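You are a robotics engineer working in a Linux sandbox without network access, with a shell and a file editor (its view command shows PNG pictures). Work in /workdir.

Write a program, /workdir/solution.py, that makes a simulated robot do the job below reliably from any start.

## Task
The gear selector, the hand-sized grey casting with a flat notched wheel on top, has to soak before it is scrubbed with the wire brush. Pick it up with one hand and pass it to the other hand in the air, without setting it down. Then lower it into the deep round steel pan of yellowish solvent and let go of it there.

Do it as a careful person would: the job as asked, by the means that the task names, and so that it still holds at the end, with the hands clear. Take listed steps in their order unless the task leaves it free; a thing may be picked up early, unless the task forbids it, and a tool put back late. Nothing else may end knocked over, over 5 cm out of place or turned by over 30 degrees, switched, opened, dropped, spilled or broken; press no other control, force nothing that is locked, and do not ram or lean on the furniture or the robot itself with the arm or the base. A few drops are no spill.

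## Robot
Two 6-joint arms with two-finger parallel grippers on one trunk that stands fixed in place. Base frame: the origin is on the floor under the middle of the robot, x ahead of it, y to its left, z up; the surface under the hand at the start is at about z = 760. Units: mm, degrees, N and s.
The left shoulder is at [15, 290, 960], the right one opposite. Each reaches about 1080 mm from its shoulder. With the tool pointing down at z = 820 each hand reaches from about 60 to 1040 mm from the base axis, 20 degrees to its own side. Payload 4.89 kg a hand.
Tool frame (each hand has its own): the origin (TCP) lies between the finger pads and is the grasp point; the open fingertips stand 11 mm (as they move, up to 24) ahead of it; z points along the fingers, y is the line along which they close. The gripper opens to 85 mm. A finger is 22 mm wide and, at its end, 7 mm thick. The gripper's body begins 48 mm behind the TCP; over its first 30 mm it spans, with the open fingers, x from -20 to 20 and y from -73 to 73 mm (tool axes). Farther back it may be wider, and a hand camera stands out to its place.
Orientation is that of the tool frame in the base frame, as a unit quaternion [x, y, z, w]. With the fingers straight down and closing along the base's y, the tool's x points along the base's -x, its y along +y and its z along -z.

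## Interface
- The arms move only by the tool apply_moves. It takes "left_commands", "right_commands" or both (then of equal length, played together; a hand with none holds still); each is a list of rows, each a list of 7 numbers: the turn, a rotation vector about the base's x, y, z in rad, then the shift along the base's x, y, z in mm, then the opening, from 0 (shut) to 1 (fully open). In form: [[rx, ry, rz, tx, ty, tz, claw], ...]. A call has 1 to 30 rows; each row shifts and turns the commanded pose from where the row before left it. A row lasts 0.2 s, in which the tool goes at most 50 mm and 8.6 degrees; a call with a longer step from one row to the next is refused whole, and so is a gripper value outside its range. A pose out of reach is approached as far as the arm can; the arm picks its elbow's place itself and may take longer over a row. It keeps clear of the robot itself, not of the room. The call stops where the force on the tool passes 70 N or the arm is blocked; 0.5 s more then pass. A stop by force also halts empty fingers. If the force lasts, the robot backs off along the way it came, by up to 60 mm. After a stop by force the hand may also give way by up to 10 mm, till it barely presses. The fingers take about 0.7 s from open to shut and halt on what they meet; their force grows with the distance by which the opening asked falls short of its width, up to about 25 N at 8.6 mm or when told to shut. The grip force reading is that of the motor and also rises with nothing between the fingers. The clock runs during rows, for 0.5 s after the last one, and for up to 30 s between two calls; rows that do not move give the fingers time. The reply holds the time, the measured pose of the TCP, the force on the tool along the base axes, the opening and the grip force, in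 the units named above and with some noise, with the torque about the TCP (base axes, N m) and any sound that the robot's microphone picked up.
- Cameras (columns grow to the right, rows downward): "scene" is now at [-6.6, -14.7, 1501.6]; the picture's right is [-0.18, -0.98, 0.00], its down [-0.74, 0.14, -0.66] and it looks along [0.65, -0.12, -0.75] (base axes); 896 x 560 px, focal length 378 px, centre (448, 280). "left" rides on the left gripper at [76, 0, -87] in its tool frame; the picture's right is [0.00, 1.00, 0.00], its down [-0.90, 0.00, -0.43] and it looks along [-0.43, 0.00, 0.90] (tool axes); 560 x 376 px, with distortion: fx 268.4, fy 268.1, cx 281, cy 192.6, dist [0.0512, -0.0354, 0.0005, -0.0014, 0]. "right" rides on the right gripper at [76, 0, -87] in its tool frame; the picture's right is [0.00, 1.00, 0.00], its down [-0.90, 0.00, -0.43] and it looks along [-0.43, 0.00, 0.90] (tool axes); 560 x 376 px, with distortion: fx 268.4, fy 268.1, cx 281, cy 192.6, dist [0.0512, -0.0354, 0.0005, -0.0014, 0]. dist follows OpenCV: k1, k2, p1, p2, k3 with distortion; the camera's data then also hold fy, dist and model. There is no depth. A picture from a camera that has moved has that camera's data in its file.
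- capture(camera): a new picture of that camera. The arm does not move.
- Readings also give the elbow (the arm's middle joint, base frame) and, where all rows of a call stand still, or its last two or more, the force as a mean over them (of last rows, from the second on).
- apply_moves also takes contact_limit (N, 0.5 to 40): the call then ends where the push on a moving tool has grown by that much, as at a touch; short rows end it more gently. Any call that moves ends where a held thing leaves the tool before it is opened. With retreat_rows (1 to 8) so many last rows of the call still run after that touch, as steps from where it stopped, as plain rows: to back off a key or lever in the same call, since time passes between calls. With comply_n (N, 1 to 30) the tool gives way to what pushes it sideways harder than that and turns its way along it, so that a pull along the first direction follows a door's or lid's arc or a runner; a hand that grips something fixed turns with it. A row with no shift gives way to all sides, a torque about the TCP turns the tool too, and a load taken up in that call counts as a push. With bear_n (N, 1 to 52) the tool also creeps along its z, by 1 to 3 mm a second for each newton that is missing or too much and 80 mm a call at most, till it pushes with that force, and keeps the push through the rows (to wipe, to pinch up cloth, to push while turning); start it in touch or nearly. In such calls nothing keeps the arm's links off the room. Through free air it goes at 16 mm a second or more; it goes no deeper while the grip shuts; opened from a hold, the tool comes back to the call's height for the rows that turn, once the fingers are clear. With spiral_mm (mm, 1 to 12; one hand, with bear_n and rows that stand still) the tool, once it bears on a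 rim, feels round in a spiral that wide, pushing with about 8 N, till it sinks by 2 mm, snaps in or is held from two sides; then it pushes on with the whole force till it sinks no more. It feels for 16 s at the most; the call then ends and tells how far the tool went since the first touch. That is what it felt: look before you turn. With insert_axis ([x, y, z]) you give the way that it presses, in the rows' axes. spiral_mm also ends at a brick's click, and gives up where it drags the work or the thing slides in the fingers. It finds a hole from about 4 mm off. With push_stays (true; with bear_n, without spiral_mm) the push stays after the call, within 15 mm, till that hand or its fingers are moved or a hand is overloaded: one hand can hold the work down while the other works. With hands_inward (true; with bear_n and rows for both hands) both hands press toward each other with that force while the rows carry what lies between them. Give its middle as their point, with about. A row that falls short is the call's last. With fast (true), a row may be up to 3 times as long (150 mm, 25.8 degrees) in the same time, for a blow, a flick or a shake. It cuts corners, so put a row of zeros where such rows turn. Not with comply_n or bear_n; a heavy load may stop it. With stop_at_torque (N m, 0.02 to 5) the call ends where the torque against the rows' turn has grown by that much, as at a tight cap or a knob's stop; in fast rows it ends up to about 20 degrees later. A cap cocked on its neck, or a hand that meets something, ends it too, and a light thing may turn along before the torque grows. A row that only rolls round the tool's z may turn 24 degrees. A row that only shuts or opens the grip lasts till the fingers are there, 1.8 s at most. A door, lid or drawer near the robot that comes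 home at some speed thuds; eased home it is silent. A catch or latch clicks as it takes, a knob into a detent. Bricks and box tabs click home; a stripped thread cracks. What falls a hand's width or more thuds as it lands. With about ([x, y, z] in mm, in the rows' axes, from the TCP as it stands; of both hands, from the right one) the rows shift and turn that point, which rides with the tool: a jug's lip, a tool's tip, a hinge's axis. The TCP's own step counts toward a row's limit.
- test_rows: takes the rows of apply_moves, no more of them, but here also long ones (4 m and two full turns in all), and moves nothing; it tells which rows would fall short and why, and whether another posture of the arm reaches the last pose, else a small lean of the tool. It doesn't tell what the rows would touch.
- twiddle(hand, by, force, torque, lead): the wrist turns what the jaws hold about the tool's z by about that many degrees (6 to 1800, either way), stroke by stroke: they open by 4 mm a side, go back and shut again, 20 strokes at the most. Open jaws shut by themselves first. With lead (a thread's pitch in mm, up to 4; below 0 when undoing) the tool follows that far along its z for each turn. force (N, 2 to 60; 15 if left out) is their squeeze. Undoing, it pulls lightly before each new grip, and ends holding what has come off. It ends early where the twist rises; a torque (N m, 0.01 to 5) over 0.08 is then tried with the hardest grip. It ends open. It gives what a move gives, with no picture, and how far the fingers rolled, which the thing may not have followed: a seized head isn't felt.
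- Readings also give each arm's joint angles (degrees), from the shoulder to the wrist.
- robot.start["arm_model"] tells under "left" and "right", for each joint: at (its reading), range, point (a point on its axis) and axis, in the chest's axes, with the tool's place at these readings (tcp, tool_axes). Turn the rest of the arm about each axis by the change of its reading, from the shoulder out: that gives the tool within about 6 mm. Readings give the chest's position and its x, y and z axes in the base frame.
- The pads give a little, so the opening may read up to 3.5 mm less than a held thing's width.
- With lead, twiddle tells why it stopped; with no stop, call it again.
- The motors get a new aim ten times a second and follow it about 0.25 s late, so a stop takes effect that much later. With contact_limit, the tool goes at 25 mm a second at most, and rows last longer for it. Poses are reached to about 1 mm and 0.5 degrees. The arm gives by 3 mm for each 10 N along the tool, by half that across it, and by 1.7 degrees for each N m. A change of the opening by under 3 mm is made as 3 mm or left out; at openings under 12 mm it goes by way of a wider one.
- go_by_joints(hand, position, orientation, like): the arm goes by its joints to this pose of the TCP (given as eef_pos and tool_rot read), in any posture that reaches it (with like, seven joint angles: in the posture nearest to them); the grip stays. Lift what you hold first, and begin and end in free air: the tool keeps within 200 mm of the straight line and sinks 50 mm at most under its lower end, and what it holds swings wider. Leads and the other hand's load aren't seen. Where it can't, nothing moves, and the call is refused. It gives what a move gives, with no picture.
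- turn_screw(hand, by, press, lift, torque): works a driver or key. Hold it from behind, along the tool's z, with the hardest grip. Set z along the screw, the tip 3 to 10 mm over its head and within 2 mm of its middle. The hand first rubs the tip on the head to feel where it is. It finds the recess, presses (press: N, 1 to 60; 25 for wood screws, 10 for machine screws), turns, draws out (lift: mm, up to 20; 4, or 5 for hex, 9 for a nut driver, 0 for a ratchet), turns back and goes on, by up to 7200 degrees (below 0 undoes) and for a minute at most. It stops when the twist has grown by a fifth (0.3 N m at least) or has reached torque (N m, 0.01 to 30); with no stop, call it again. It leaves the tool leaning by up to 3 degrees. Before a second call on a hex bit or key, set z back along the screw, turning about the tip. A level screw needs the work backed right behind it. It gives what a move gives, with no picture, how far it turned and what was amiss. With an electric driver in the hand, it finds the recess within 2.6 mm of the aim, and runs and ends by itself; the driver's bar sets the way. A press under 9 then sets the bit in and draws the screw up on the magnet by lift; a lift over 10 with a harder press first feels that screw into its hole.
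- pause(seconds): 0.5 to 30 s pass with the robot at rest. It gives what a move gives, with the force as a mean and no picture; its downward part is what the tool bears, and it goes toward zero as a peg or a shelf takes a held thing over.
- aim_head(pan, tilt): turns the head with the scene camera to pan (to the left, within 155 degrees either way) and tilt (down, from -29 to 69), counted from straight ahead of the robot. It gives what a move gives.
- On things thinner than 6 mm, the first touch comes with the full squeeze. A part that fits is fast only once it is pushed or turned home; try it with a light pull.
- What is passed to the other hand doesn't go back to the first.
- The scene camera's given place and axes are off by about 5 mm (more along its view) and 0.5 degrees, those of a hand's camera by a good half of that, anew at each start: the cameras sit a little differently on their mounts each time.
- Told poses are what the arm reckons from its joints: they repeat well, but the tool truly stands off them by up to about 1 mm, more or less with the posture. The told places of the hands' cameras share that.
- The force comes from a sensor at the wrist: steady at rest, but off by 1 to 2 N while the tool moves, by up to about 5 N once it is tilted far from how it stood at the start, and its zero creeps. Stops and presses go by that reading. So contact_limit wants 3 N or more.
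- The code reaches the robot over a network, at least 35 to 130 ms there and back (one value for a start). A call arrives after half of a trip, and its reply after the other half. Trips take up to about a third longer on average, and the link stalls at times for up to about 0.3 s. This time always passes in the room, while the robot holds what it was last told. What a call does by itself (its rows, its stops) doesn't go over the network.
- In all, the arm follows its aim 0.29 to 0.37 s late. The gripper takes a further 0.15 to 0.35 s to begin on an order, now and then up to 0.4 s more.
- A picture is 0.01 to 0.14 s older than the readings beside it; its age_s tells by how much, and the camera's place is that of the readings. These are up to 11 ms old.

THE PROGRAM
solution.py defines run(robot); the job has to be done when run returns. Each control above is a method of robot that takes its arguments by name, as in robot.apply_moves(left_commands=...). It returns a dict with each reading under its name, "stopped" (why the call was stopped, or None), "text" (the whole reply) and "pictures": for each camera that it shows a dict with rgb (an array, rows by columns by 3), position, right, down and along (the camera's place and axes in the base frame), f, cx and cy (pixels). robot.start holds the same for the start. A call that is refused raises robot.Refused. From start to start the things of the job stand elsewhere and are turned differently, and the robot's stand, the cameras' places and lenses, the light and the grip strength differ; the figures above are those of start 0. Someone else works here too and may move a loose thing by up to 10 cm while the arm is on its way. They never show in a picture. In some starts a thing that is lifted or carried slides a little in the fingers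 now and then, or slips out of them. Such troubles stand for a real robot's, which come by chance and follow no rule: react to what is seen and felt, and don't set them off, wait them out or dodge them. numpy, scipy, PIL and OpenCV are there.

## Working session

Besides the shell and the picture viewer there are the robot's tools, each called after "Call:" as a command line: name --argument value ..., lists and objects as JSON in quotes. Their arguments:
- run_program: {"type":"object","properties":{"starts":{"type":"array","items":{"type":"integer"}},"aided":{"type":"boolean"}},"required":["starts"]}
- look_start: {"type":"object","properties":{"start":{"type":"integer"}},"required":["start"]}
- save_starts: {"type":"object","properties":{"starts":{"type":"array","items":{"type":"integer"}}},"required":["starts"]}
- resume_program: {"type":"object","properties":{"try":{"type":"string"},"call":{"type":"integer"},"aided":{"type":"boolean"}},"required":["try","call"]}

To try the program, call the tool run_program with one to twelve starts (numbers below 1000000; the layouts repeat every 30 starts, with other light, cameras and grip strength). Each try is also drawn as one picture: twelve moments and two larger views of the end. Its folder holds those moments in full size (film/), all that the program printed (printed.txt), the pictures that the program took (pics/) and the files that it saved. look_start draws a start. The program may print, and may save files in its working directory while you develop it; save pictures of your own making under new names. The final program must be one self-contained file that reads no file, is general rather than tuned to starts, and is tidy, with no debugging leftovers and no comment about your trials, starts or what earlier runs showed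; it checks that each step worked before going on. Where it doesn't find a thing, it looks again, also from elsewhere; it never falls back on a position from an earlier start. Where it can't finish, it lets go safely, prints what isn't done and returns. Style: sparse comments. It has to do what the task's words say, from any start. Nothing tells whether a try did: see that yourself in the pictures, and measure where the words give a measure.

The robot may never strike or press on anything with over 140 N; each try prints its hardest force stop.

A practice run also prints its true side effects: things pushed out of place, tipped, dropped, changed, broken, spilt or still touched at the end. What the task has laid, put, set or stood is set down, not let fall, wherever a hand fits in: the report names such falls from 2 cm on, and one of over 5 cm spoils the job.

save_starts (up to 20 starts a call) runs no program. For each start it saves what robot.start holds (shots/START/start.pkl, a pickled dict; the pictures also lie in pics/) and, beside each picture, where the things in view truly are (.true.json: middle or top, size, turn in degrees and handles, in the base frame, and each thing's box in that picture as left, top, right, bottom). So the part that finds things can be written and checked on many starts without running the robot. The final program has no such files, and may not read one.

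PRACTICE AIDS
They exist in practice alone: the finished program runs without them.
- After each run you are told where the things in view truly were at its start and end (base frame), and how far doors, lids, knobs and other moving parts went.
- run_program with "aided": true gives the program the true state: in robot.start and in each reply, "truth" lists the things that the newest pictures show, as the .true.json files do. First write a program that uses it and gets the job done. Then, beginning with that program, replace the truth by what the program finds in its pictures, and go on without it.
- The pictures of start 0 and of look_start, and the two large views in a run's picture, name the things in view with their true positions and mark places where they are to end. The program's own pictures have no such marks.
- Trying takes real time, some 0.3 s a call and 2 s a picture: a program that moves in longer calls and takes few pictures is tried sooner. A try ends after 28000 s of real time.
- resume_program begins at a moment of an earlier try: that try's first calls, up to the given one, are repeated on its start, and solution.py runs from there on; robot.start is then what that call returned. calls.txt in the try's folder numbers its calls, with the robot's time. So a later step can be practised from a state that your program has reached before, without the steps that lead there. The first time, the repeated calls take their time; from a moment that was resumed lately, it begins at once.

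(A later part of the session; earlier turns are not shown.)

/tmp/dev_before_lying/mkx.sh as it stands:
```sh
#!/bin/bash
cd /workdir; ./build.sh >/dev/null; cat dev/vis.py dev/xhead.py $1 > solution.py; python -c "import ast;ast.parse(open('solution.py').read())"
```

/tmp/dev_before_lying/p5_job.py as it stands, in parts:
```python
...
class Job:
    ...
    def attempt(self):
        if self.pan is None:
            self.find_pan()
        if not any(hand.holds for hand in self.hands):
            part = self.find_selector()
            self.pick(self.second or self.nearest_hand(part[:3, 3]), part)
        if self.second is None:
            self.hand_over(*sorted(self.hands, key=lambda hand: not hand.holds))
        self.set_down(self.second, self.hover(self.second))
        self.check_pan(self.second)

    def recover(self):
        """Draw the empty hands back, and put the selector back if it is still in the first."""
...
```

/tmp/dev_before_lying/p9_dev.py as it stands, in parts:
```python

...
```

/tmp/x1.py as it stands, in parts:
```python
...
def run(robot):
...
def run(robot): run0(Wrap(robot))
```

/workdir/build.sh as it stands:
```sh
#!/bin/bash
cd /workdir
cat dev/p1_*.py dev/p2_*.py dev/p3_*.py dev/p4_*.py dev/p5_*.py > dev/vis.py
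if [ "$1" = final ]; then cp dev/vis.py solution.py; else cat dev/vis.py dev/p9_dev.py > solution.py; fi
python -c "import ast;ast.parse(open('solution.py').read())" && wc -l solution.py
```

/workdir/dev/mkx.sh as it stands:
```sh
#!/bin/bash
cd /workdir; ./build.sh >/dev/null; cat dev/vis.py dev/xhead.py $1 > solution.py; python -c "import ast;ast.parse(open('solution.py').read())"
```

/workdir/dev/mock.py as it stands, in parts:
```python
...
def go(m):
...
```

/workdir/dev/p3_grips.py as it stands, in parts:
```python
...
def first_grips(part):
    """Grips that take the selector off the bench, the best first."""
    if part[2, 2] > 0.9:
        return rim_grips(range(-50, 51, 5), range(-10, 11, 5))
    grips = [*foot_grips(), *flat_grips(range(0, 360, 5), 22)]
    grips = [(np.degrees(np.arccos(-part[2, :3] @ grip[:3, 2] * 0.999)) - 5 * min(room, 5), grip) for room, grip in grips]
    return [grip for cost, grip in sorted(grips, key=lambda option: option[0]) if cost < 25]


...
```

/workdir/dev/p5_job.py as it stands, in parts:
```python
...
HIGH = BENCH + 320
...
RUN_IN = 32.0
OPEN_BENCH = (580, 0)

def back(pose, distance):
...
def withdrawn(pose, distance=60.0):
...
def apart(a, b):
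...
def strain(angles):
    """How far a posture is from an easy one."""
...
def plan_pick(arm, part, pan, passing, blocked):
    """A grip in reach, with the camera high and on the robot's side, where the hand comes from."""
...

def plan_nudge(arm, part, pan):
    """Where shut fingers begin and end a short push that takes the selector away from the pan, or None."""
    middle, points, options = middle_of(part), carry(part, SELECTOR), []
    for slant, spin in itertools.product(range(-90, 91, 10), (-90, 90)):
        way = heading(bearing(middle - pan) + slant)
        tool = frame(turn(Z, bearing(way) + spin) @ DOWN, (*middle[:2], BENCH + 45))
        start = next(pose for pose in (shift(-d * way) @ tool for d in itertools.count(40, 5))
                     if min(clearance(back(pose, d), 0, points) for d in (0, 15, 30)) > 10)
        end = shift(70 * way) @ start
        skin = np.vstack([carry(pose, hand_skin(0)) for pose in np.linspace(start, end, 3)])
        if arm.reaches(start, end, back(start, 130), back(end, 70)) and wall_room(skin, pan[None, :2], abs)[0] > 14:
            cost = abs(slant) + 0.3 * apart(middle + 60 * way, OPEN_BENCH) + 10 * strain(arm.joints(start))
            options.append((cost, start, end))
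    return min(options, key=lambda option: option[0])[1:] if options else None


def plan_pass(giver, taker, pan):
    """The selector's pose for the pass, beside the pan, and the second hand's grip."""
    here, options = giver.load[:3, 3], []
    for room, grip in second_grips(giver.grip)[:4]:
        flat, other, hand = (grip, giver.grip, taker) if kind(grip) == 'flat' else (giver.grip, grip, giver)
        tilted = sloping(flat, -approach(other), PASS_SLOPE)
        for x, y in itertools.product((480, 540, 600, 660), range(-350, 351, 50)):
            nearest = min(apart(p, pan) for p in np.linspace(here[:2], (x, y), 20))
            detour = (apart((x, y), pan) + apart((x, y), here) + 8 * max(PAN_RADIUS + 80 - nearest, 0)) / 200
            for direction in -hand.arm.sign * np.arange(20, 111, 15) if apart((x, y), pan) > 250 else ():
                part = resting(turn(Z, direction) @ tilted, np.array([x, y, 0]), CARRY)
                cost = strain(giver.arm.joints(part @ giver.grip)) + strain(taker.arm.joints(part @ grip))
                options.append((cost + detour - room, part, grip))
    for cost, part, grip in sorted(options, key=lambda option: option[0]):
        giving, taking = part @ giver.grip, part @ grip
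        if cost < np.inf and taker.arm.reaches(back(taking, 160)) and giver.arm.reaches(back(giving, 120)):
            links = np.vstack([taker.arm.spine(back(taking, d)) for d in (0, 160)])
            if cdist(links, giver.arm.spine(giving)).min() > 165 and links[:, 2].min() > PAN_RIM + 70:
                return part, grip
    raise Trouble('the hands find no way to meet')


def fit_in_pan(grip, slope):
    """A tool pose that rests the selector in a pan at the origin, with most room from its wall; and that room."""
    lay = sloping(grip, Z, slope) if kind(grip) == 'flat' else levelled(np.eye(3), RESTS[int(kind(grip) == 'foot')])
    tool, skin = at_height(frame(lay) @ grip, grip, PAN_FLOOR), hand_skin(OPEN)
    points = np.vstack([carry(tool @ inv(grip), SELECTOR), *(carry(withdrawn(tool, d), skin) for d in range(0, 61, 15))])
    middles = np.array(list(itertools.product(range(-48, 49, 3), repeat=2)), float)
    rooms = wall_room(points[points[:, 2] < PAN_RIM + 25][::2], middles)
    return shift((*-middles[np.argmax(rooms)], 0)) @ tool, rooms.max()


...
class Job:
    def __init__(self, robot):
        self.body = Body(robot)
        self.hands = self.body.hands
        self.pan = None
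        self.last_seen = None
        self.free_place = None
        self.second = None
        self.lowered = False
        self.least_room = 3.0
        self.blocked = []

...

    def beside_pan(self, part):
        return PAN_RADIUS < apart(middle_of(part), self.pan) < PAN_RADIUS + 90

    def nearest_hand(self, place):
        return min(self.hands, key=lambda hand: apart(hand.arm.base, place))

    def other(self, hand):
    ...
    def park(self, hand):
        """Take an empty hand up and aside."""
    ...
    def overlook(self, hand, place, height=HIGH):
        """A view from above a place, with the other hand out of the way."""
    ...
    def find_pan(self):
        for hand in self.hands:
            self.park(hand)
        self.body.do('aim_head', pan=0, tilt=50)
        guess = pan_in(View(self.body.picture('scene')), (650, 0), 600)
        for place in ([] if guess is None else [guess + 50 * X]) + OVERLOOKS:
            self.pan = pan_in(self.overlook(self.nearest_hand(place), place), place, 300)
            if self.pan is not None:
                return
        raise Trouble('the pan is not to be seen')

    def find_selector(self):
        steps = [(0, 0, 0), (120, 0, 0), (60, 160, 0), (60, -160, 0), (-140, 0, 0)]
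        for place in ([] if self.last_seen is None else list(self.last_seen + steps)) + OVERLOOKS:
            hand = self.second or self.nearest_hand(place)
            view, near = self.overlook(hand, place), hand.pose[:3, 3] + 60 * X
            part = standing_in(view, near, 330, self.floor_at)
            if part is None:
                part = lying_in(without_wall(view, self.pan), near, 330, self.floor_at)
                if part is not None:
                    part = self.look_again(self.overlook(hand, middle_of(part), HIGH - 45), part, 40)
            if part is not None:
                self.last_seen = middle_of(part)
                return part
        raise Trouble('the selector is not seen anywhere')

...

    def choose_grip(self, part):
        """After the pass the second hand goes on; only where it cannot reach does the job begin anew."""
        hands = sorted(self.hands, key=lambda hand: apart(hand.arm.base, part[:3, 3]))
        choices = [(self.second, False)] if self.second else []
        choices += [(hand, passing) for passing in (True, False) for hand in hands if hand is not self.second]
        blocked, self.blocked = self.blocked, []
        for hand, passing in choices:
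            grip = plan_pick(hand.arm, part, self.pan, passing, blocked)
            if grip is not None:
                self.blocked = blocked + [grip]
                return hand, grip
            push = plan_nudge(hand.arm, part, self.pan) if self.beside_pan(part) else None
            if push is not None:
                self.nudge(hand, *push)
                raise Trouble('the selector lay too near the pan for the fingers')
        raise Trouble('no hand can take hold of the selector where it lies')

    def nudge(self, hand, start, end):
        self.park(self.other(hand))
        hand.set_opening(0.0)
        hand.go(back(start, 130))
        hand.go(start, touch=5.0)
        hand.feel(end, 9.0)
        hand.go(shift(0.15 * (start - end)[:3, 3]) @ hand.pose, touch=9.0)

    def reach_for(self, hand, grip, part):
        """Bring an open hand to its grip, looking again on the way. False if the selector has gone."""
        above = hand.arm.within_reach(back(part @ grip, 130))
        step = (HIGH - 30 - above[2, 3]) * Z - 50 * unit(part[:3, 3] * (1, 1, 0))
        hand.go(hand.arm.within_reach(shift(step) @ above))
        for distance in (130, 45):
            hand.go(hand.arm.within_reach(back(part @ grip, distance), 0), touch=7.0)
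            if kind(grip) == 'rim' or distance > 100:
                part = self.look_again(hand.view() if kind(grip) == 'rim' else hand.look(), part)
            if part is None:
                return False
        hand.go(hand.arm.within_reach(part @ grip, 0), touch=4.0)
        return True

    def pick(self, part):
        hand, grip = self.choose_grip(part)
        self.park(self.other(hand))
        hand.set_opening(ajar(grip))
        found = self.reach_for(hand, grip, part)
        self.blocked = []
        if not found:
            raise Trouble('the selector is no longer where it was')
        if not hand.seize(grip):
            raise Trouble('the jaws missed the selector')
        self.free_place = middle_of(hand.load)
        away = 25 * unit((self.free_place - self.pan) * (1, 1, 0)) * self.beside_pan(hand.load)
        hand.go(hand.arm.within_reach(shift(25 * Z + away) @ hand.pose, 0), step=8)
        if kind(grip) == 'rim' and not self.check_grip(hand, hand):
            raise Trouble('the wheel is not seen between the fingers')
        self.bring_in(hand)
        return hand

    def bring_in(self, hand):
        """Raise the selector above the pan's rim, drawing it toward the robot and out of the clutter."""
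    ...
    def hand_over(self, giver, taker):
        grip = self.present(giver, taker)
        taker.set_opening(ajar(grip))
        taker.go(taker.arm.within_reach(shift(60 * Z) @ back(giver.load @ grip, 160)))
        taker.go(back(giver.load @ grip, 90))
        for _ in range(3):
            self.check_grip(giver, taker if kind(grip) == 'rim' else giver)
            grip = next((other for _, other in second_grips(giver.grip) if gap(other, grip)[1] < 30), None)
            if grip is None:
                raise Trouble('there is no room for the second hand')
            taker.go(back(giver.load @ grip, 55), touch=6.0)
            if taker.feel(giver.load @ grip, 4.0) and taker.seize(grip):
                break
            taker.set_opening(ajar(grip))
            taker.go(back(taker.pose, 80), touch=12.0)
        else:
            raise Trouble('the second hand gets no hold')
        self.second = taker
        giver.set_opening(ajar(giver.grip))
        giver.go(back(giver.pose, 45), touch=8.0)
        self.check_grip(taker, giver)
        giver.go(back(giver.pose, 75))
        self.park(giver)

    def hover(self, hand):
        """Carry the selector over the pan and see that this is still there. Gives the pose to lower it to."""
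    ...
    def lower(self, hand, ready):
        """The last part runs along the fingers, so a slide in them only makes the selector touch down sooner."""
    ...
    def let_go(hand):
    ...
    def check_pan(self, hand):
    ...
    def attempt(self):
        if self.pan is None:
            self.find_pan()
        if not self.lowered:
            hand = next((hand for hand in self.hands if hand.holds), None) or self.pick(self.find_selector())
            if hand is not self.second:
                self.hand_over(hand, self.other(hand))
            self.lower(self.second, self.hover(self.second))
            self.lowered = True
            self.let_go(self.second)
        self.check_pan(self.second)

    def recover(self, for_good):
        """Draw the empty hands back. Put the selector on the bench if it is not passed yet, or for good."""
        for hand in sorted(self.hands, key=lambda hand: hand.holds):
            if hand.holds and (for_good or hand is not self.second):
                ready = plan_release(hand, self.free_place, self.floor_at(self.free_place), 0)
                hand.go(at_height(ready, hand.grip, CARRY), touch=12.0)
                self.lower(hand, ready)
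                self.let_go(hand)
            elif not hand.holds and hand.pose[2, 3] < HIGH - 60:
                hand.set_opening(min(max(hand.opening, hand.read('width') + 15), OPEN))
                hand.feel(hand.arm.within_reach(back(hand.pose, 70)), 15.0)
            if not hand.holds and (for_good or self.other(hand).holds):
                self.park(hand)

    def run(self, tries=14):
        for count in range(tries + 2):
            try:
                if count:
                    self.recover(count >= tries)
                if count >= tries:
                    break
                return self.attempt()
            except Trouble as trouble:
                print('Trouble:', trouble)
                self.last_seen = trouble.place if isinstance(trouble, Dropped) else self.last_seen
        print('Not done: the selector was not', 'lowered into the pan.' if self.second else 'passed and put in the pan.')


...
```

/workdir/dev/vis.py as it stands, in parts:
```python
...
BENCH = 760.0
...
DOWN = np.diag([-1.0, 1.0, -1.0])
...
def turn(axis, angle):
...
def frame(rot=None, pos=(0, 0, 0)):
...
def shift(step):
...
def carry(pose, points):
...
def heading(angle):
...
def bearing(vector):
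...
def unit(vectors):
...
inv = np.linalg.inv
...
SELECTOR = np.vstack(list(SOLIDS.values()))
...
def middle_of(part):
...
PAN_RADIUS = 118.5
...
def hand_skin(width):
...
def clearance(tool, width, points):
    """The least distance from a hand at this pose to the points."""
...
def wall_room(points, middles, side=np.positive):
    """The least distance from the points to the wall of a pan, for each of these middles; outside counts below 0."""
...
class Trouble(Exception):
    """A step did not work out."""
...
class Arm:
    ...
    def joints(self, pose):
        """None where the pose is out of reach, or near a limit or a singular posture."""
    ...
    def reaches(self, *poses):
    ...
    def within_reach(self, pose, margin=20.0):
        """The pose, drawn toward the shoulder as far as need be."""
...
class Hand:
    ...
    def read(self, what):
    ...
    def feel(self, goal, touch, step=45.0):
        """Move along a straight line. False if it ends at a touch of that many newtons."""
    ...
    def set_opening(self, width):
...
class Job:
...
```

```bash
cd /workdir && python - <<'E'
p='dev/p5_job.py';s=open(p).read()
def rep(a,b,n=1):
    global s
    assert s.count(a)>=1,a
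    s=s.replace(a,b)
a=s.index("def plan_nudge");b=s.index("def plan_pass")
s=s[:a]+'''def beside_pan(part, pan):
    return PAN_RADIUS < apart(middle_of(part), pan) < PAN_RADIUS + 90


def plan_nudge(arm, part, pan):
    """Where shut fingers begin and end a push away from the pan, or else toward the open bench; or None."""
    middle, points, options = middle_of(part), carry(part, SELECTOR), []
    aim, length = (middle - pan, 70) if beside_pan(part, pan) else (OPEN_BENCH - middle, 130)
    for slant, spin in itertools.product(range(-90, 91, 10), (-90, 90)):
        way = heading(bearing(aim) + slant)
        tool = frame(turn(Z, bearing(way) + spin) @ DOWN, (*middle[:2], BENCH + 45))
        start = next(pose for pose in (shift(-d * way) @ tool for d in itertools.count(40, 5))
                     if min(clearance(back(pose, d), 0, points) for d in (0, 15, 30)) > 10)
        end, goal = shift(length * way) @ start, middle + length * way
        skin = np.vstack([carry(pose, hand_skin(0)) for pose in np.linspace(start, end, 5)])
        if arm.reaches(start, end, back(start, 130), back(end, 70)) and wall_room(skin, pan[None, :2], abs)[0] > 14 \\
                and apart(goal, pan) > min(apart(middle, pan), PAN_RADIUS + 90):
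            options.append((abs(slant) + 0.3 * apart(goal, OPEN_BENCH) + 10 * strain(arm.joints(start)), start, end))
    return min(options, key=lambda option: option[0])[1:] if options else None


'''+s[b:]
rep("OPEN_BENCH = (580, 0)","OPEN_BENCH = np.array([580, 0, BENCH])")
rep('''    def beside_pan(self, part):
        return PAN_RADIUS < apart(middle_of(part), self.pan) < PAN_RADIUS + 90

''','')
rep("self.beside_pan(hand.load)","beside_pan(hand.load, self.pan)")
rep('''    def nearest_hand(self, place):
        return min(self.hands, key=lambda hand: apart(hand.arm.base, place))
''','''    def hands_for(self, place):
        """The hands by their nearness to a place, favouring the one that had the selector last."""
        return sorted(self.hands, key=lambda hand: apart(hand.arm.base, place) - 400 * (hand is self.carrier))
''')
rep("        self.second = None\n","        self.carrier = None\n        self.passed = False\n")
rep("self.overlook(self.nearest_hand(place), place)","self.overlook(self.hands_for(place)[0], place)")
rep("hand = self.second or self.nearest_hand(place)","hand = self.hands_for(place)[0]")
a=s.index("    def choose_grip");b=s.index("    def reach_for")
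s=s[:a]+'''    def choose_grip(self, part):
        """Once passed, the selector is held by the second hand alone."""
        hands, blocked, self.blocked = self.hands_for(middle_of(part)), self.blocked, []
        for passing, hand in [(False, self.carrier)] if self.passed else itertools.product((True, False), hands):
            grip = plan_pick(hand.arm, part, self.pan, passing, blocked)
            if grip is not None:
                self.blocked = blocked + [grip]
                return hand, grip
        self.nudge(part)
        raise Trouble('the selector could not be taken where it lay')

    def nudge(self, part):
        for hand in self.hands_for(middle_of(part)):
            push = plan_nudge(hand.arm, part, self.pan)
            if push is not None:
                start, end = push
                self.park(self.other(hand))
                hand.set_opening(0.0)
                hand.go(hand.arm.within_reach(shift((HIGH - 30 - start[2, 3]) * Z) @ start))
                hand.go(back(start, 130))
                hand.go(start, touch=5.0)
                hand.feel(end, 9.0)
                hand.go(shift(10 * unit((start - end)[:3, 3])) @ hand.pose, touch=9.0)
                self.last_seen = middle_of(part) + (hand.pose - start)[:3, 3]
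                return

'''+s[b:]
rep('''        self.free_place = middle_of(hand.load)
        away =''','''        self.carrier, self.free_place = hand, middle_of(hand.load)
        away =''')
rep('''        self.bring_in(hand)
        return hand
''','''        self.bring_in(hand)
''')
rep("        self.second = taker\n","        self.carrier, self.passed = taker, True\n")
rep('''            hand = next((hand for hand in self.hands if hand.holds), None) or self.pick(self.find_selector())
            if hand is not self.second:
                self.hand_over(hand, self.other(hand))
            self.lower(self.second, self.hover(self.second))
            self.lowered = True
            self.let_go(self.second)
        self.check_pan(self.second)
''','''            if not any(hand.holds for hand in self.hands):
                self.pick(self.find_selector())
            if not self.passed:
                self.hand_over(self.carrier, self.other(self.carrier))
            self.lower(self.carrier, self.hover(self.carrier))
            self.lowered = True
            self.let_go(self.carrier)
        self.check_pan(self.carrier)
''')
rep("(for_good or hand is not self.second)","(for_good or not self.passed)")
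rep("""        print('Not done: the selector was not', 'lowered into the pan.' if self.second else 'passed and put in the pan.')""",
"""        print('Not done: the selector was not', 'lowered into the pan.' if self.passed else 'passed or put in the pan.')""")
assert 'self.second' not in s
open(p,'w').write(s)
E
./build.sh; awk 'length>120{print FILENAME": "FNR": "length}' dev/p[1-5]*.py
(OMP_NUM_THREADS=1 timeout 560 python dev/mock.py rL 1 0 1 2 3 4 5 6 7 8 9 10 11 12 13 14 > /tmp/m1.txt 2>&1 &  OMP_NUM_THREADS=1 timeout 560 python dev/mock.py lLm 2 15 16 17 18 19 20 21 22 23 24 25 26 27 28 29 > /tmp/m2.txt 2>&1; wait); cat /tmp/m1.txt /tmp/m2.txt | cut -c1-260
```

```text
1210 solution.py
dev/p3_grips.py: 114: 122
dev/p5_job.py: 108: 121
0 [821. 151.] pan [ 567. -186.] clock 165 cpu 3 end 41 arms 260 hands 7.5 low 32 wall 18/19 (3, array([ 578., -183.])) l:rim10 r:flat53 r:flat27 []
1 [1028.  117.] pan [ 521. -379.] clock 170 cpu 27 end 9 arms 169 hands 6.5 low 33 wall 48/41 (1, array([ 533., -136.])) l:rim35 r:flat52 r:foot5 []
2 [977.  55.] pan [ 485. -116.] clock 181 cpu 3 end 40 arms 257 hands 13.1 low 32 wall 8/8 (2, array([ 464., -100.])) l:rim20 r:flat52 r:flat18 []
3 [777. 279.] pan [ 568. -214.] clock 180 cpu 3 end 40 arms 256 hands 7.5 low 28 wall 8/8 (2, array([615.,  35.])) l:rim10 r:flat52 r:flat18 []
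4 [820. 144.] pan [ 521. -129.] clock 169 cpu 3 end 41 arms 225 hands 7.5 low 32 wall 18/19 (3, array([562.,  78.])) l:rim10 r:flat52 r:flat27 []
5 [808.  79.] pan [539. -69.] clock 160 cpu 3 end 9 arms 260 hands 7.5 low 32 wall 38/21 (1, array([539., -94.])) l:rim10 r:flat53 r:foot5 []
6 [817.  94.] pan [501.  12.] clock 169 cpu 3 end 40 arms 216 hands 7.5 low 28 wall 8/8 (2, array([628., 149.])) l:rim10 r:flat52 r:flat18 []
7 [1023.  195.] pan [567.  90.] clock 159 cpu 3 end 9 arms 202 hands 10.0 low 33 wall 37/35 (1, array([559.,  94.])) l:rim25 r:flat52 r:foot5 []
8 [905. 107.] pan [ 453. -131.] clock 169 cpu 3 end 9 arms 225 hands 7.5 low 32 wall 44/31 (1, array([ 460., -117.])) l:rim10 r:flat52 r:foot5 []
9 [740.  97.] pan [480. -30.] clock 169 cpu 3 end 40 arms 194 hands 7.5 low 32 wall 8/8 (2, array([479., -52.])) l:rim10 r:flat52 r:flat18 []
10 [849. 214.] pan [ 607. -287.] clock 180 cpu 3 end 40 arms 260 hands 7.5 low 28 wall 8/10 (2, array([627.,  39.])) l:rim10 r:flat52 r:flat18 []
11 [780. 131.] pan [499. -22.] clock 167 cpu 3 end 40 arms 260 hands 7.5 low 28 wall 8/8 (2, array([560., 213.])) l:rim10 r:flat52 r:flat18 []
12 [834.  97.] pan [ 626. -295.] clock 152 cpu 3 end 9 arms 260 hands 7.5 low 32 wall 33/34 (1, array([ 634., -291.])) l:rim10 r:flat53 r:foot5 []
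13 [949. 119.] pan [ 544. -353.] clock 163 cpu 3 end 9 arms 273 hands 9.1 low 28 wall 48/41 (1, array([584., -79.])) l:rim14 r:flat52 r:foot5 []
14 [871.  93.] pan [ 607. -207.] clock 155 cpu 3 end 9 arms 260 hands 7.5 low 32 wall 24/21 (1, array([ 593., -194.])) l:rim10 r:flat53 r:foot5 []
15 [1066.   78.] pan [ 453. -290.] clock 175 cpu 43 end 7 arms 264 hands 6.3 low 24 wall 38/38 (4, array([594., 231.])) l:rim51 l:flat39 r:rim52 []
16 [864.  -6.] pan [ 609. -188.] clock 130 cpu 3 end 44 arms 246 hands 6.8 low 33 wall 18/19  r:rim0 l:flat52 []
17 [871.  14.] pan [543. -45.] clock 167 cpu 10 end 9 arms 264 hands 6.3 low 23 wall 29/22 (2, array([629., 162.])) l:rim10 l:flat33 r:rim52 []
18 [900.  49.] pan [576. -24.] clock 173 cpu 10 end 9 arms 264 hands 6.3 low 23 wall 29/22 (2, array([585., 264.])) l:rim5 l:flat33 r:rim52 []
19 [801. 153.] pan [ 520. -342.] clock 167 cpu 4 end 31 arms 290 hands 4.8 low 32 wall 6/4 (5, array([674., 119.])) l:rim10 l:foot48 r:flat52 []
20 [913. 276.] pan [ 535. -254.] clock 179 cpu 4 end 31 arms 258 hands 4.8 low 32 wall 6/4 (5, array([663., 151.])) l:rim10 l:foot48 r:flat52 []
21 [922. 179.] pan [576. -13.] clock 174 cpu 5 end 9 arms 269 hands 5.8 low 32 wall 30/27 (3, array([800., 115.])) l:rim10 l:flat27 r:rim55 []
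22 [1034.  142.] pan [ 600. -221.] clock 176 cpu 42 end 7 arms 264 hands 6.3 low 24 wall 38/38 (4, array([644., 255.])) l:rim35 l:flat39 r:rim52 []
23 [813. 156.] pan [ 635. -372.] clock 168 cpu 4 end 31 arms 258 hands 4.1 low 32 wall 6/4 (1, array([676., 241.])) l:rim10 l:foot5 r:flat52 []
24 [831. 157.] pan [ 477. -212.] clock 154 cpu 3 end 31 arms 258 hands 4.1 low 32 wall 6/4 (1, array([645.,  47.])) l:rim10 l:foot5 r:flat52 []
25 [966. 130.] pan [ 533. -363.] clock 161 cpu 3 end 31 arms 258 hands 4.1 low 32 wall 6/4 (1, array([850.,  49.])) l:rim10 l:foot5 r:flat52 []
26 [861.  69.] pan [ 540. -248.] clock 130 cpu 3 end 43 arms 253 hands 7.8 low 33 wall 18/20  l:rim5 r:flat52 []
27 [898. 213.] pan [615.  87.] clock 168 cpu 10 end 9 arms 255 hands 6.3 low 23 wall 29/22 (2, array([527., 455.])) l:rim10 l:flat33 r:rim52 []
28 [799. 113.] pan [ 536. -251.] clock 159 cpu 4 end 31 arms 258 hands 4.1 low 32 wall 6/4 (1, array([613., 202.])) l:rim10 l:foot5 r:flat52 []
29 [1014.  113.] pan [628.  39.] clock 170 cpu 13 end 31 arms 227 hands 4.1 low 33 wall 6/6 (1, array([602., 302.])) l:rim25 l:foot5 r:flat52 []
```

```bash
cd /workdir && cat dev/p9_dev.py > /tmp/x1.py; cat >> /tmp/x1.py <<'E'
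def real_run(robot):
    job=Job(robot); job.carrier=job.hands[1]; job.passed=True
    job.run()
E
dev/mkx.sh /tmp/x1.py
```

```text
(no output)
```

Call:
run_program --starts '[20,3]' --aided true

```text
start 20: the program ran to its end; ended at 300 s after 94 calls; force stops 0; side effects: none; picture: runs/021_start20/film.png
truly, at the start (base frame, mm): gear selector middle [874.0, 189.0, 788.0], turned -158.0 degrees; parts wash pan middle [535.0, -254.0, 798.0], turned -102.0 degrees; wire brush middle [744.0, -314.0, 775.0], turned 68.0 degrees; domed hub cap middle [883.0, -146.0, 798.0], turned -90.0 degrees
truly, at the end (base frame, mm): gear selector middle [536.0, -272.0, 792.0], turned 119.0 degrees; parts wash pan middle [535.0, -254.0, 798.0], turned -102.0 degrees; piston middle [470.0, -760.0, 790.0], turned -60.0 degrees; stator plate middle [455.0, -845.0, 770.0], turned -80.0 degrees; roller lever middle [545.0, -317.0, 818.0], turned to 0.1 degrees (shut 0.0, open 18.0)
truly, parts that move: selector wheel turns from -36 (shut) to 36 (open) degrees: 0 at the start, -0.2 to 0 on the way, 0 at the end; roller lever turns from 0 (shut) to 18 (open) degrees: 0.1 at the start, 0.1 to 0.3 on the way, 0.1 at the end; lever roller turns from 0 (shut) to 360 (open) degrees: 7.1 at the start, 6.9 to 7.1 on the way, 7.1 at the end
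  [19] stopped: stopped in row 10 (right hand): the held thing left the tool; the commanded pose is now the measured one @ attempt:1149/pick:1049/bring_in:1056/go:724/feel:716/do:768
Trouble: the selector slipped out of the right hand
Trouble: the selector could not be taken where it lay
Trouble: the selector could not be taken where it lay
Trouble: the selector could not be taken where it lay
  [85] stopped: stopped in row 11 (right hand): the force on the tool changed by as much as was asked; the commanded pose now lies on the row's line, as far along as the tool got @ attempt:1152/lower:1115/feel:716/do:768
  [87] stopped: stopped in row 2 (right hand): the force on the tool changed by as much as was asked; the commanded pose now lies on the row's line, as far along as the tool got @ attempt:1154/let_go:1127/feel:716/do:768
STAT [[0.83, 0.85, 0.22, 0.29, 0.24], 0.8212091773748398, [0.74, 0.43, 0.74, 0.31, 0.39], 0.7909068241715431, [0.78, 0.34, 0.24, 0.28, 0.79], 0.7797064516279433, [0.79, 0.79, 0.31, 0.23, 0.22], 0.8187289237976074, 0.8248085975646973, 0.31]

start 3: the program ran to its end; ended at 89 s after 30 calls; force stops 0; side effects: none; picture: runs/021_start3/film.png
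truly, at the start (base frame, mm): gear selector middle [778.0, 282.0, 788.0], turned 3.0 degrees; parts wash pan middle [568.0, -214.0, 798.0], turned 161.0 degrees; roller lever middle [734.0, 293.0, 814.0], turned to 0.1 degrees (shut 0.0, open 18.0); selector wheel middle [778.0, 276.0, 807.0], turned to 0.0 degrees (shut -36.0, open 36.0); wire brush middle [794.0, -314.0, 775.0], turned 68.0 degrees
truly, at the end (base frame, mm): gear selector middle [566.0, -215.0, 792.0], turned 135.0 degrees; parts wash pan middle [568.0, -214.0, 798.0], turned 161.0 degrees; piston middle [520.0, -760.0, 790.0], turned -60.0 degrees; stator plate middle [505.0, -845.0, 770.0], turned -80.0 degrees
truly, parts that move: roller lever turns from 0 (shut) to 18 (open) degrees: 0.1 at the start, 0.1 to 0.1 on the way, 0.1 at the end; selector wheel turns from -36 (shut) to 36 (open) degrees: 0 at the start, -0.1 to 0 on the way, 0 at the end
  [24] stopped: stopped in row 14 (right hand): the force on the tool changed by as much as was asked; the commanded pose now lies on the row's line, as far along as the tool got @ attempt:1152/lower:1115/feel:716/do:768
STAT [0.31666666666666665]
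```

View /workdir/runs/021_start20/film.png

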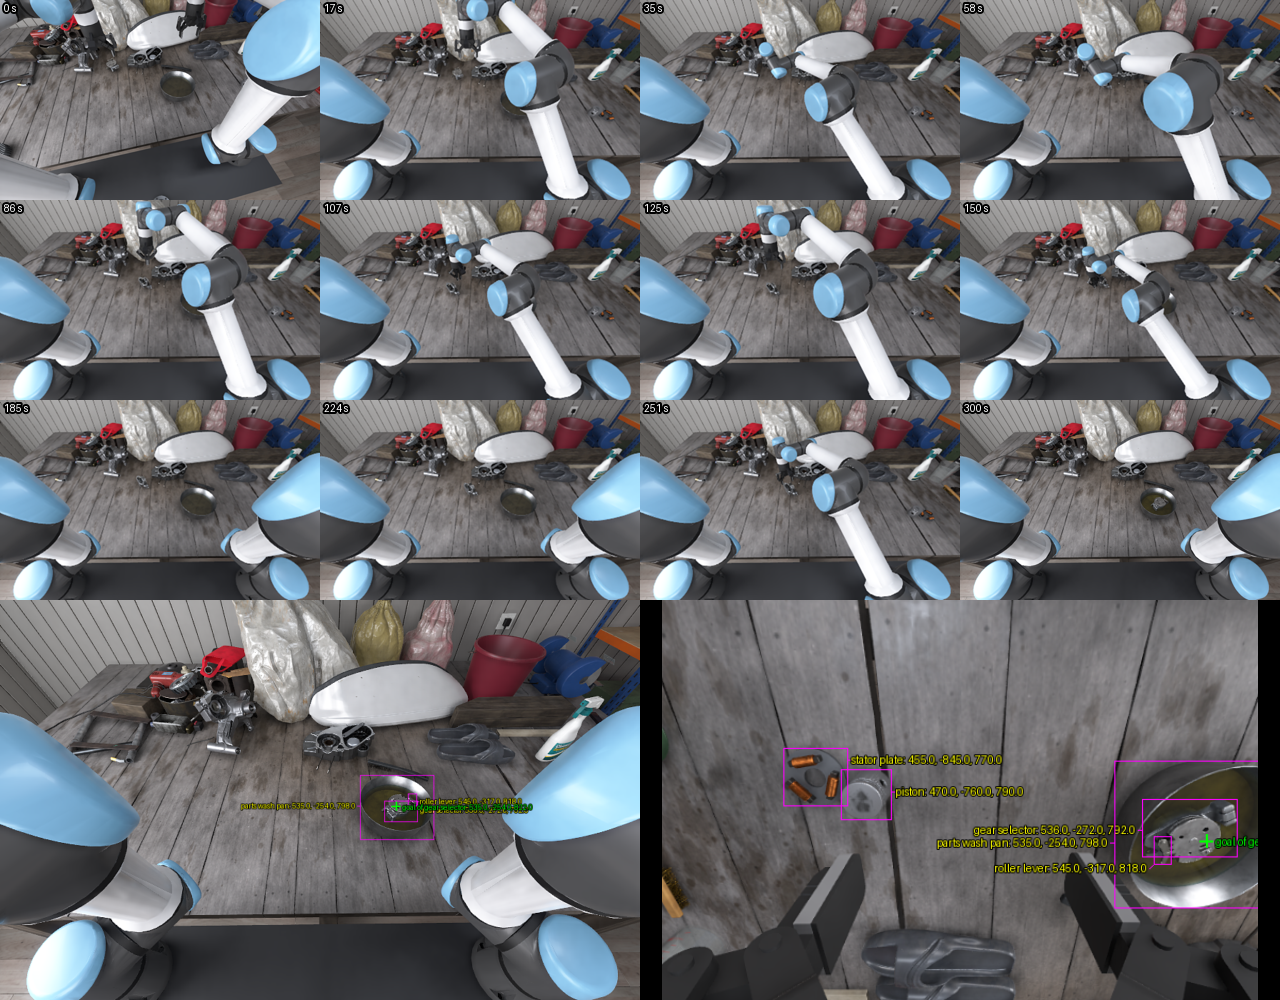

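```bash
cd /workdir && python dev/show.py 021_start20 15 80| cut -c1-200
```

```text
 15  42.1 apply_m ch_for:1031/go:724/feel:716/do:768 r [874. 192. 811.] w85.1 F[0.4, -0.2, 0.2]
 16  43.4 apply_m 2/seize:735/set_opening:731/do:768 r [874. 192. 812.] w76.3 F[-1.9, -1.4, 1.3]
 17  45.3 apply_m 9/pick:1046/go:724/feel:716/do:768 r [870. 189. 836.] w76.3 F[-0.1, -0.6, -3.9]
 18   0.0 capture eck_grip:1062/view:741/picture:779 right part [870. 189. 784.] tilt 0 r: [ 0.2  0.  52.2] z[-0.54  0.2  -0.82]
 19  53.1 apply_m ing_in:1056/go:724/feel:716/do:768 r [718. 156. 914.] w66.4 F[0.2, -0.6, 0.2]
 20  54.8 apply_m ecover:1166/set_opening:731/do:768 r [717. 156. 914.] w82.5 F[0.3, -0.7, -0.1]
 21  58.3 apply_m recover:1167/feel:716/do:768       r [677. 155. 971.] w82.5 F[0.3, -0.5, -0.5]
 22  61.4 apply_m 53/rise:941/go:724/feel:716/do:768 r [ 677.  155. 1030.] w82.5 F[0.0, -1.2, -0.3]
 23  62.9 apply_m verlook:954/set_opening:731/do:768 r [ 677.  155. 1030.] w85.1 F[-0.1, -1.4, -0.5]
 24  69.7 apply_m verlook:955/go:724/feel:716/do:768 r [ 613.   73. 1062.] w85.1 F[-1.0, 0.4, -0.6]
 25  74.3 apply_m verlook:955/go:724/feel:716/do:768 r [ 652.   96. 1080.] w85.1 F[-0.2, -0.4, -0.3]
 26   0.0 capture :956/look:749/view:741/picture:779 right part [740. 148. 794.] tilt 84
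 27  79.8 apply_m verlook:955/go:724/feel:716/do:768 r [ 692.   76. 1035.] w85.1 F[0.1, 0.5, 0.2]
 28   0.0 capture :956/look:749/view:741/picture:779 right part [740. 148. 794.] tilt 84
 29  85.5 apply_m /nudge:1011/set_opening:731/do:768 r [ 692.   76. 1035.] w0.0 F[0.1, 0.6, 0.2]
 30  87.8 apply_m /nudge:1012/go:724/feel:716/do:768 r [ 755.   31. 1050.] w0.0 F[-0.3, 0.1, -0.5]
 31  89.7 apply_m /nudge:1013/go:724/feel:716/do:768 r [802.  60. 935.] w0.0 F[0.1, 0.5, -0.5]
 32  95.6 apply_m /nudge:1014/go:724/feel:716/do:768 r [802.  60. 805.] w0.0 F[0.0, 0.2, -0.6]
 33 101.5 apply_m ip:1002/nudge:1015/feel:716/do:768 r [726. 166. 807.] w0.0 F[1.9, -2.8, 5.1]
 34 102.6 apply_m /nudge:1016/go:724/feel:716/do:768 r [732. 158. 805.] w0.0 F[-0.8, 0.6, -0.3]
 35 103.9 apply_m ecover:1166/set_opening:731/do:768 r [732. 158. 806.] w14.7 F[0.2, -0.1, 0.9]
 36 107.4 apply_m recover:1167/feel:716/do:768       r [729. 155. 875.] w14.7 F[0.0, 0.2, -0.9]
 37 114.6 apply_m 53/rise:941/go:724/feel:716/do:768 r [ 694.  126. 1031.] w14.7 F[-0.2, -0.1, -1.3]
 38 116.5 apply_m verlook:954/set_opening:731/do:768 r [ 694.  126. 1031.] w85.1 F[-0.1, 0.3, -1.1]
 39 118.8 apply_m verlook:955/go:724/feel:716/do:768 r [ 608.  145. 1080.] w85.1 F[0.5, 0.5, -0.8]
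 40   0.0 capture :956/look:749/view:741/picture:779 right part [676. 237. 793.] tilt 84
 41 124.5 apply_m verlook:955/go:724/feel:716/do:768 r [ 630.  154. 1035.] w85.1 F[-0.8, 0.2, -0.6]
 42   0.0 capture :956/look:749/view:741/picture:779 right part [676. 237. 793.] tilt 84
 43 130.5 apply_m /nudge:1011/set_opening:731/do:768 r [ 630.  154. 1035.] w0.0 F[-0.3, 0.8, 0.1]
 44 133.4 apply_m /nudge:1012/go:724/feel:716/do:768 r [ 591.  220. 1050.] w0.0 F[-0.4, 0.4, -0.7]
 45 135.3 apply_m /nudge:1013/go:724/feel:716/do:768 r [626. 263. 935.] w0.0 F[-1.0, 0.5, -0.6]
 46 141.2 apply_m /nudge:1014/go:724/feel:716/do:768 r [626. 263. 806.] w0.0 F[0.2, 0.8, -0.8]
 47 147.1 apply_m ip:1002/nudge:1015/feel:716/do:768 r [730. 186. 809.] w0.0 F[-1.9, 2.6, 5.0]
 48 148.2 apply_m /nudge:1016/go:724/feel:716/do:768 r [722. 191. 806.] w0.0 F[-0.3, 1.5, 0.7]
 49 149.6 apply_m ecover:1166/set_opening:731/do:768 r [722. 191. 806.] w14.7 F[-0.1, 1.2, 0.4]
 50 153.2 apply_m recover:1167/feel:716/do:768       r [712. 181. 875.] w14.7 F[-0.3, 0.3, -1.1]
 51 160.4 apply_m 53/rise:941/go:724/feel:716/do:768 r [ 675.  147. 1030.] w14.7 F[1.0, 0.0, -0.9]
 52 161.9 apply_m verlook:954/set_opening:731/do:768 r [ 675.  147. 1030.] w85.1 F[0.8, 0.2, -0.8]
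 53 165.0 apply_m verlook:955/go:724/feel:716/do:768 r [ 679.   60. 1080.] w84.7 F[-0.2, 0.6, -0.7]
 54   0.0 capture :956/look:749/view:741/picture:779 right part [756. 170. 794.] tilt 84
 55 170.9 apply_m verlook:955/go:724/feel:716/do:768 r [ 688.   80. 1035.] w84.7 F[-0.1, 0.6, -0.2]
 56   0.0 capture :956/look:749/view:741/picture:779 right part [756. 170. 794.] tilt 84
 57 185.2 apply_m 10/park:947/go:724/feel:716/do:768 r [ 380. -620. 1100.] w85.1 F[0.2, 1.0, -0.5]
 58 187.1 apply_m /nudge:1011/set_opening:731/do:768 l [ 380.  620. 1100.] w0.0 F[0.0, -0.6, 1.0]
 59 192.2 apply_m /nudge:1012/go:724/feel:716/do:768 l [ 845.  204. 1050.] w0.0 F[0.0, -0.6, 1.0]
 60 193.9 apply_m /nudge:1013/go:724/feel:716/do:768 l [844. 204. 936.] w0.0 F[-0.4, -0.2, 0.9]
 61 199.8 apply_m /nudge:1014/go:724/feel:716/do:768 l [845. 204. 805.] w0.0 F[0.5, -0.4, 1.1]
 62 205.7 apply_m ip:1002/nudge:1015/feel:716/do:768 l [743. 125. 806.] w0.0 F[1.7, 0.8, 2.6]
 63 206.8 apply_m /nudge:1016/go:724/feel:716/do:768 l [750. 131. 805.] w0.0 F[-0.2, -0.7, 1.3]
 64 208.1 apply_m ecover:1166/set_opening:731/do:768 l [750. 131. 805.] w14.7 F[-0.3, -0.2, 1.2]
 65 211.6 apply_m recover:1167/feel:716/do:768       l [750. 131. 875.] w14.7 F[-0.2, -0.3, 0.3]
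 66 218.5 apply_m 46/rise:941/go:724/feel:716/do:768 l [ 750.  132. 1030.] w14.7 F[0.1, -0.2, 0.3]
 67 223.6 apply_m 52/park:947/go:724/feel:716/do:768 l [ 381.  620. 1100.] w14.7 F[0.3, -0.8, 0.7]
 68 225.5 apply_m 52/park:948/set_opening:731/do:768 l [ 381.  620. 1100.] w84.7 F[0.3, -0.1, 0.3]
 69 231.4 apply_m verlook:955/go:724/feel:716/do:768 r [ 671.   70. 1080.] w85.1 F[-0.3, 0.2, -1.3]
 70   0.0 capture :956/look:749/view:741/picture:779 right part [670. 102. 793.] tilt 84
 71 237.6 apply_m verlook:955/go:724/feel:716/do:768 r [ 685.   78. 1035.] w84.7 F[-0.2, 1.2, -0.6]
 72   0.0 capture :956/look:749/view:741/picture:779 right part [670. 102. 793.] tilt 84
 73 239.2 apply_m 9/pick:1037/set_opening:731/do:768 r [ 685.   77. 1036.] w70.0 F[0.1, 1.0, -0.8]
 74 241.5 apply_m ch_for:1024/go:724/feel:716/do:768 r [ 647.   85. 1050.] w70.0 F[1.0, 1.0, -0.3]
 75 247.2 apply_m ch_for:1026/go:724/feel:716/do:768 r [711. 104. 944.] w70.0 F[0.4, 0.5, 0.6]
 76   0.0 capture 1028/look:749/view:741/picture:779 right part [670. 102. 793.] tilt 84
 77 251.4 apply_m ch_for:1026/go:724/feel:716/do:768 r [702.  92. 863.] w70.0 F[-0.2, 0.9, -0.8]
 78 253.9 apply_m ch_for:1031/go:724/feel:716/do:768 r [694.  86. 819.] w70.0 F[-0.1, 0.2, -0.1]
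 79 255.6 apply_m 2/seize:735/set_opening:731/do:768 r [694.  86. 819.] w56.1 F[0.5, 0.2, 0.6]
 80 257.5 apply_m 9/pick:1046/go:724/feel:716/do:768 r [694.  87. 843.] w56.1 F[0.1, 0.6, -4.6]
```

```bash
cd /workdir && python - <<'E'
p='dev/p5_job.py';s=open(p).read()
def rep(a,b,n=1):
    global s
    assert s.count(a)>=1,a
    s=s.replace(a,b)
rep("""    aim, length = (middle - pan, 70) if beside_pan(part, pan) else (OPEN_BENCH - middle, 130)
    for slant, spin in itertools.product(range(-90, 91, 10), (-90, 90)):""","""    aim, length, leeway = (middle - pan, 70, 90) if beside_pan(part, pan) else (OPEN_BENCH - middle, 130, 40)
    for slant, spin in itertools.product(range(-leeway, leeway + 1, 10), (-90, 90)):""")
rep("""    points = np.vstack([carry(tool @ inv(grip), SELECTOR), *(carry(withdrawn(tool, d), skin) for d in range(0, 61, 15))])
""","""    points = np.vstack([carry(withdrawn(tool, d), skin) for d in range(0, 61, 15)])
    points = np.vstack([carry(tool @ inv(grip), SELECTOR), points])
""")
open(p,'w').write(s)
p='dev/p3_grips.py';s=open(p).read()
rep("""    grips = [(np.degrees(np.arccos(-part[2, :3] @ grip[:3, 2] * 0.999)) - 5 * min(room, 5), grip) for room, grip in grips]
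""","""    grips = [(np.degrees(np.arccos(-0.999 * part[2, :3] @ grip[:3, 2])) - 5 * min(room, 5), grip)
             for room, grip in grips]
""")
open(p,'w').write(s)
E
cat dev/p9_dev.py > /tmp/x1.py; cat >> /tmp/x1.py <<'E'
def real_run(robot):
    rng=np.random.default_rng(int(abs(robot.start['left_eef_pos'][0])*10))
    job=Job(robot); fs=job.find_selector; ho=job.hand_over; n=[0,0]
    def find():
        p=fs(); n[0]+=1
        if n[0]==1:
            d=rng.uniform(40,95)*heading(rng.uniform(90,270)); print('selector belief off by',d); p=shift(d)@p; job.last_seen=middle_of(p)
        return p
    def hand_over(a,b):
        ho(a,b); n[1]+=1
        if n[1]==1:
            d=rng.uniform(60,100)*heading(rng.uniform(0,360)); print('pan belief off by',d); job.pan=job.pan+d
    job.find_selector=find; job.hand_over=hand_over
    job.run()
E
dev/mkx.sh /tmp/x1.py
```

```text
(no output)
```

Call:
run_program --starts '[26,28,29,7,9,12]' --aided true

```text
start 26: the program ran to its end; ended at 154 s after 57 calls; force stops 0; side effects: none; picture: runs/022_start26/film.png
truly, at the start (base frame, mm): gear selector middle [887.0, 144.0, 788.0], turned -26.0 degrees; parts wash pan middle [540.0, -248.0, 798.0], turned -139.0 degrees; roller lever middle [854.0, 175.0, 814.0], turned to 0.1 degrees (shut 0.0, open 18.0); selector wheel middle [884.0, 139.0, 807.0], turned to 0.0 degrees (shut -36.0, open 36.0)
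truly, at the end (base frame, mm): gear selector middle [515.0, -234.0, 792.0], turned -143.0 degrees; parts wash pan middle [540.0, -248.0, 798.0], turned -139.0 degrees; piston middle [520.0, -810.0, 790.0], turned -60.0 degrees; stator plate middle [505.0, -895.0, 770.0], turned -80.0 degrees
truly, parts that move: roller lever turns from 0 (shut) to 18 (open) degrees: 0.1 at the start, 0.1 to 0.1 on the way, 0.1 at the end; selector wheel turns from -36 (shut) to 36 (open) degrees: 0 at the start, 0 to 0 on the way, 0 at the end; lever roller turns from 0 (shut) to 360 (open) degrees: 0.1 at the start, 0 to 0.3 on the way, 0 at the end
selector belief off by [-40.   85.2   0. ]
Trouble: the selector is no longer where it was
pan belief off by [69.6 33.6  0. ]
  [48] stopped: stopped in row 14 (right hand): the force on the tool changed by as much as was asked; the commanded pose now lies on the row's line, as far along as the tool got @ attempt:1154/lower:1117/feel:717/do:769
STAT [0.31222222222222223]

start 28: the program ran to its end; ended at 147 s after 56 calls; force stops 0; side effects: none; picture: runs/022_start28/film.png
truly, at the start (base frame, mm): gear selector middle [870.0, 88.0, 788.0], turned 164.0 degrees; parts wash pan middle [536.0, -251.0, 798.0], turned -169.0 degrees; spark plug middle [350.0, 750.0, 810.0], turned -70.0 degrees; cylinder head middle [350.0, 750.0, 782.0], turned -70.0 degrees; wire brush middle [794.0, -364.0, 775.0], turned 68.0 degrees
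truly, at the end (base frame, mm): gear selector middle [510.0, -237.0, 792.0], turned -143.0 degrees; parts wash pan middle [536.0, -251.0, 798.0], turned -169.0 degrees; piston middle [520.0, -810.0, 790.0], turned -60.0 degrees; stator plate middle [505.0, -895.0, 770.0], turned -80.0 degrees
truly, parts that move: selector wheel turns from -36 (shut) to 36 (open) degrees: 0 at the start, 0 to 0.1 on the way, 0 at the end; roller lever turns from 0 (shut) to 18 (open) degrees: 0.1 at the start, 0.1 to 0.1 on the way, 0.1 at the end
selector belief off by [-68.7 -11.3   0. ]
Trouble: the selector is no longer where it was
pan belief off by [  0.3 -78.4   0. ]
  [47] stopped: stopped in row 14 (right hand): the force on the tool changed by as much as was asked; the commanded pose now lies on the row's line, as far along as the tool got @ attempt:1154/lower:1117/feel:717/do:769
STAT [0.32166666666666666]

start 29: the program ran to its end; ended at 137 s after 54 calls; force stops 0; side effects: none; picture: runs/022_start29/film.png
truly, at the start (base frame, mm): gear selector middle [936.0, 162.0, 788.0], turned 12.0 degrees; parts wash pan middle [628.0, 39.0, 798.0], turned 44.0 degrees; roller lever middle [891.0, 166.0, 814.0], turned to 0.1 degrees (shut 0.0, open 18.0)
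truly, at the end (base frame, mm): gear selector middle [654.0, 40.0, 792.0], turned 91.0 degrees; parts wash pan middle [628.0, 39.0, 798.0], turned 44.0 degrees; cylinder head middle [400.0, 750.0, 782.0], turned -70.0 degrees; piston middle [570.0, -810.0, 790.0], turned -60.0 degrees
truly, parts that move: roller lever turns from 0 (shut) to 18 (open) degrees: 0.1 at the start, 0.1 to 0.1 on the way, 0.1 at the end; selector wheel turns from -36 (shut) to 36 (open) degrees: 0 at the start, 0 to 0 on the way, 0 at the end; lever roller turns from 0 (shut) to 360 (open) degrees: 0.1 at the start, 0 to 0.3 on the way, 0 at the end
selector belief off by [-59.2  -6.8   0. ]
Trouble: the selector is no longer where it was
pan belief off by [ 55. -40.   0.]
  [45] stopped: stopped in row 15 (right hand): the force on the tool changed by as much as was asked; the commanded pose now lies on the row's line, as far along as the tool got @ attempt:1154/lower:1117/feel:717/do:769
STAT [0.31777777777777777]

start 7: the program ran to its end; ended at 153 s after 57 calls; force stops 0; side effects: none; picture: runs/022_start7/film.png
truly, at the start (base frame, mm): gear selector middle [1021.0, 193.0, 788.0], turned 161.0 degrees; parts wash pan middle [567.0, 90.0, 798.0], turned 43.0 degrees
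truly, at the end (base frame, mm): gear selector middle [597.0, 111.0, 792.0], turned 102.0 degrees; parts wash pan middle [567.0, 90.0, 798.0], turned 43.0 degrees; piston middle [520.0, -760.0, 790.0], turned -60.0 degrees; stator plate middle [505.0, -845.0, 770.0], turned -80.0 degrees
truly, parts that move: selector wheel turns from -36 (shut) to 36 (open) degrees: 0 at the start, -0.1 to 0 on the way, 0 at the end; roller lever turns from 0 (shut) to 18 (open) degrees: 0.1 at the start, 0.1 to 0.2 on the way, 0.1 at the end; lever roller turns from 0 (shut) to 360 (open) degrees: 1 at the start, -0.2 to 1 on the way, -0.2 at the end
selector belief off by [-31.3 -52.    0. ]
Trouble: the selector is no longer where it was
pan belief off by [ 30.2 -52.4   0. ]
  [48] stopped: stopped in row 14 (right hand): the force on the tool changed by as much as was asked; the commanded pose now lies on the row's line, as far along as the tool got @ attempt:1154/lower:1117/feel:717/do:769
STAT [0.31777777777777777]

start 9: the program ran to its end; ended at 154 s after 57 calls; force stops 0; side effects: none; picture: runs/022_start9/film.png
truly, at the start (base frame, mm): gear selector middle [738.0, 99.0, 788.0], turned 79.0 degrees; parts wash pan middle [480.0, -30.0, 798.0], turned 126.0 degrees; roller lever middle [717.0, 59.0, 814.0], turned to 0.1 degrees (shut 0.0, open 18.0); selector wheel middle [744.0, 98.0, 807.0], turned to 0.0 degrees (shut -36.0, open 36.0)
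truly, at the end (base frame, mm): gear selector middle [463.0, -57.0, 792.0], turned -40.0 degrees; parts wash pan middle [480.0, -30.0, 798.0], turned 126.0 degrees; cylinder head middle [300.0, 700.0, 782.0], turned -70.0 degrees; piston middle [470.0, -860.0, 790.0], turned -60.0 degrees
truly, parts that move: roller lever turns from 0 (shut) to 18 (open) degrees: 0.1 at the start, 0.1 to 0.1 on the way, 0.1 at the end; selector wheel turns from -36 (shut) to 36 (open) degrees: 0 at the start, 0 to 0 on the way, 0 at the end; lever roller turns from 0 (shut) to 360 (open) degrees: 0.3 at the start, 0 to 0.3 on the way, 0 at the end
selector belief off by [-22.4  62.4   0. ]
Trouble: the selector is no longer where it was
pan belief off by [ 67.4 -44.8   0. ]
  [48] stopped: stopped in row 14 (right hand): the force on the tool changed by as much as was asked; the commanded pose now lies on the row's line, as far along as the tool got @ attempt:1154/lower:1117/feel:717/do:769
STAT [0.31222222222222223]

start 12: the program ran to its end; ended at 143 s after 56 calls; force stops 0; side effects: none; picture: runs/022_start12/film.png
truly, at the start (base frame, mm): gear selector middle [834.0, 94.0, 788.0], turned -154.0 degrees; parts wash pan middle [626.0, -295.0, 798.0], turned 175.0 degrees; wire brush middle [844.0, -364.0, 775.0], turned 68.0 degrees; selector wheel middle [832.0, 100.0, 807.0], turned to 0.0 degrees (shut -36.0, open 36.0)
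truly, at the end (base frame, mm): gear selector middle [611.0, -269.0, 792.0], turned -161.0 degrees; parts wash pan middle [626.0, -295.0, 798.0], turned 175.0 degrees; piston middle [570.0, -810.0, 790.0], turned -60.0 degrees
truly, parts that move: selector wheel turns from -36 (shut) to 36 (open) degrees: 0 at the start, 0 to 1.6 on the way, 0 at the end; roller lever turns from 0 (shut) to 18 (open) degrees: 0.1 at the start, 0.1 to 2.3 on the way, 0.1 at the end; lever roller turns from 0 (shut) to 360 (open) degrees: -11.3 at the start, -12.9 to 7.6 on the way, 7.5 at the end
selector belief off by [-19.9 -50.5   0. ]
Trouble: the selector is no longer where it was
pan belief off by [71.  36.8  0. ]
  [47] stopped: stopped in row 14 (right hand): the force on the tool changed by as much as was asked; the commanded pose now lies on the row's line, as far along as the tool got @ attempt:1154/lower:1117/feel:717/do:769
STAT [0.31222222222222223]
```

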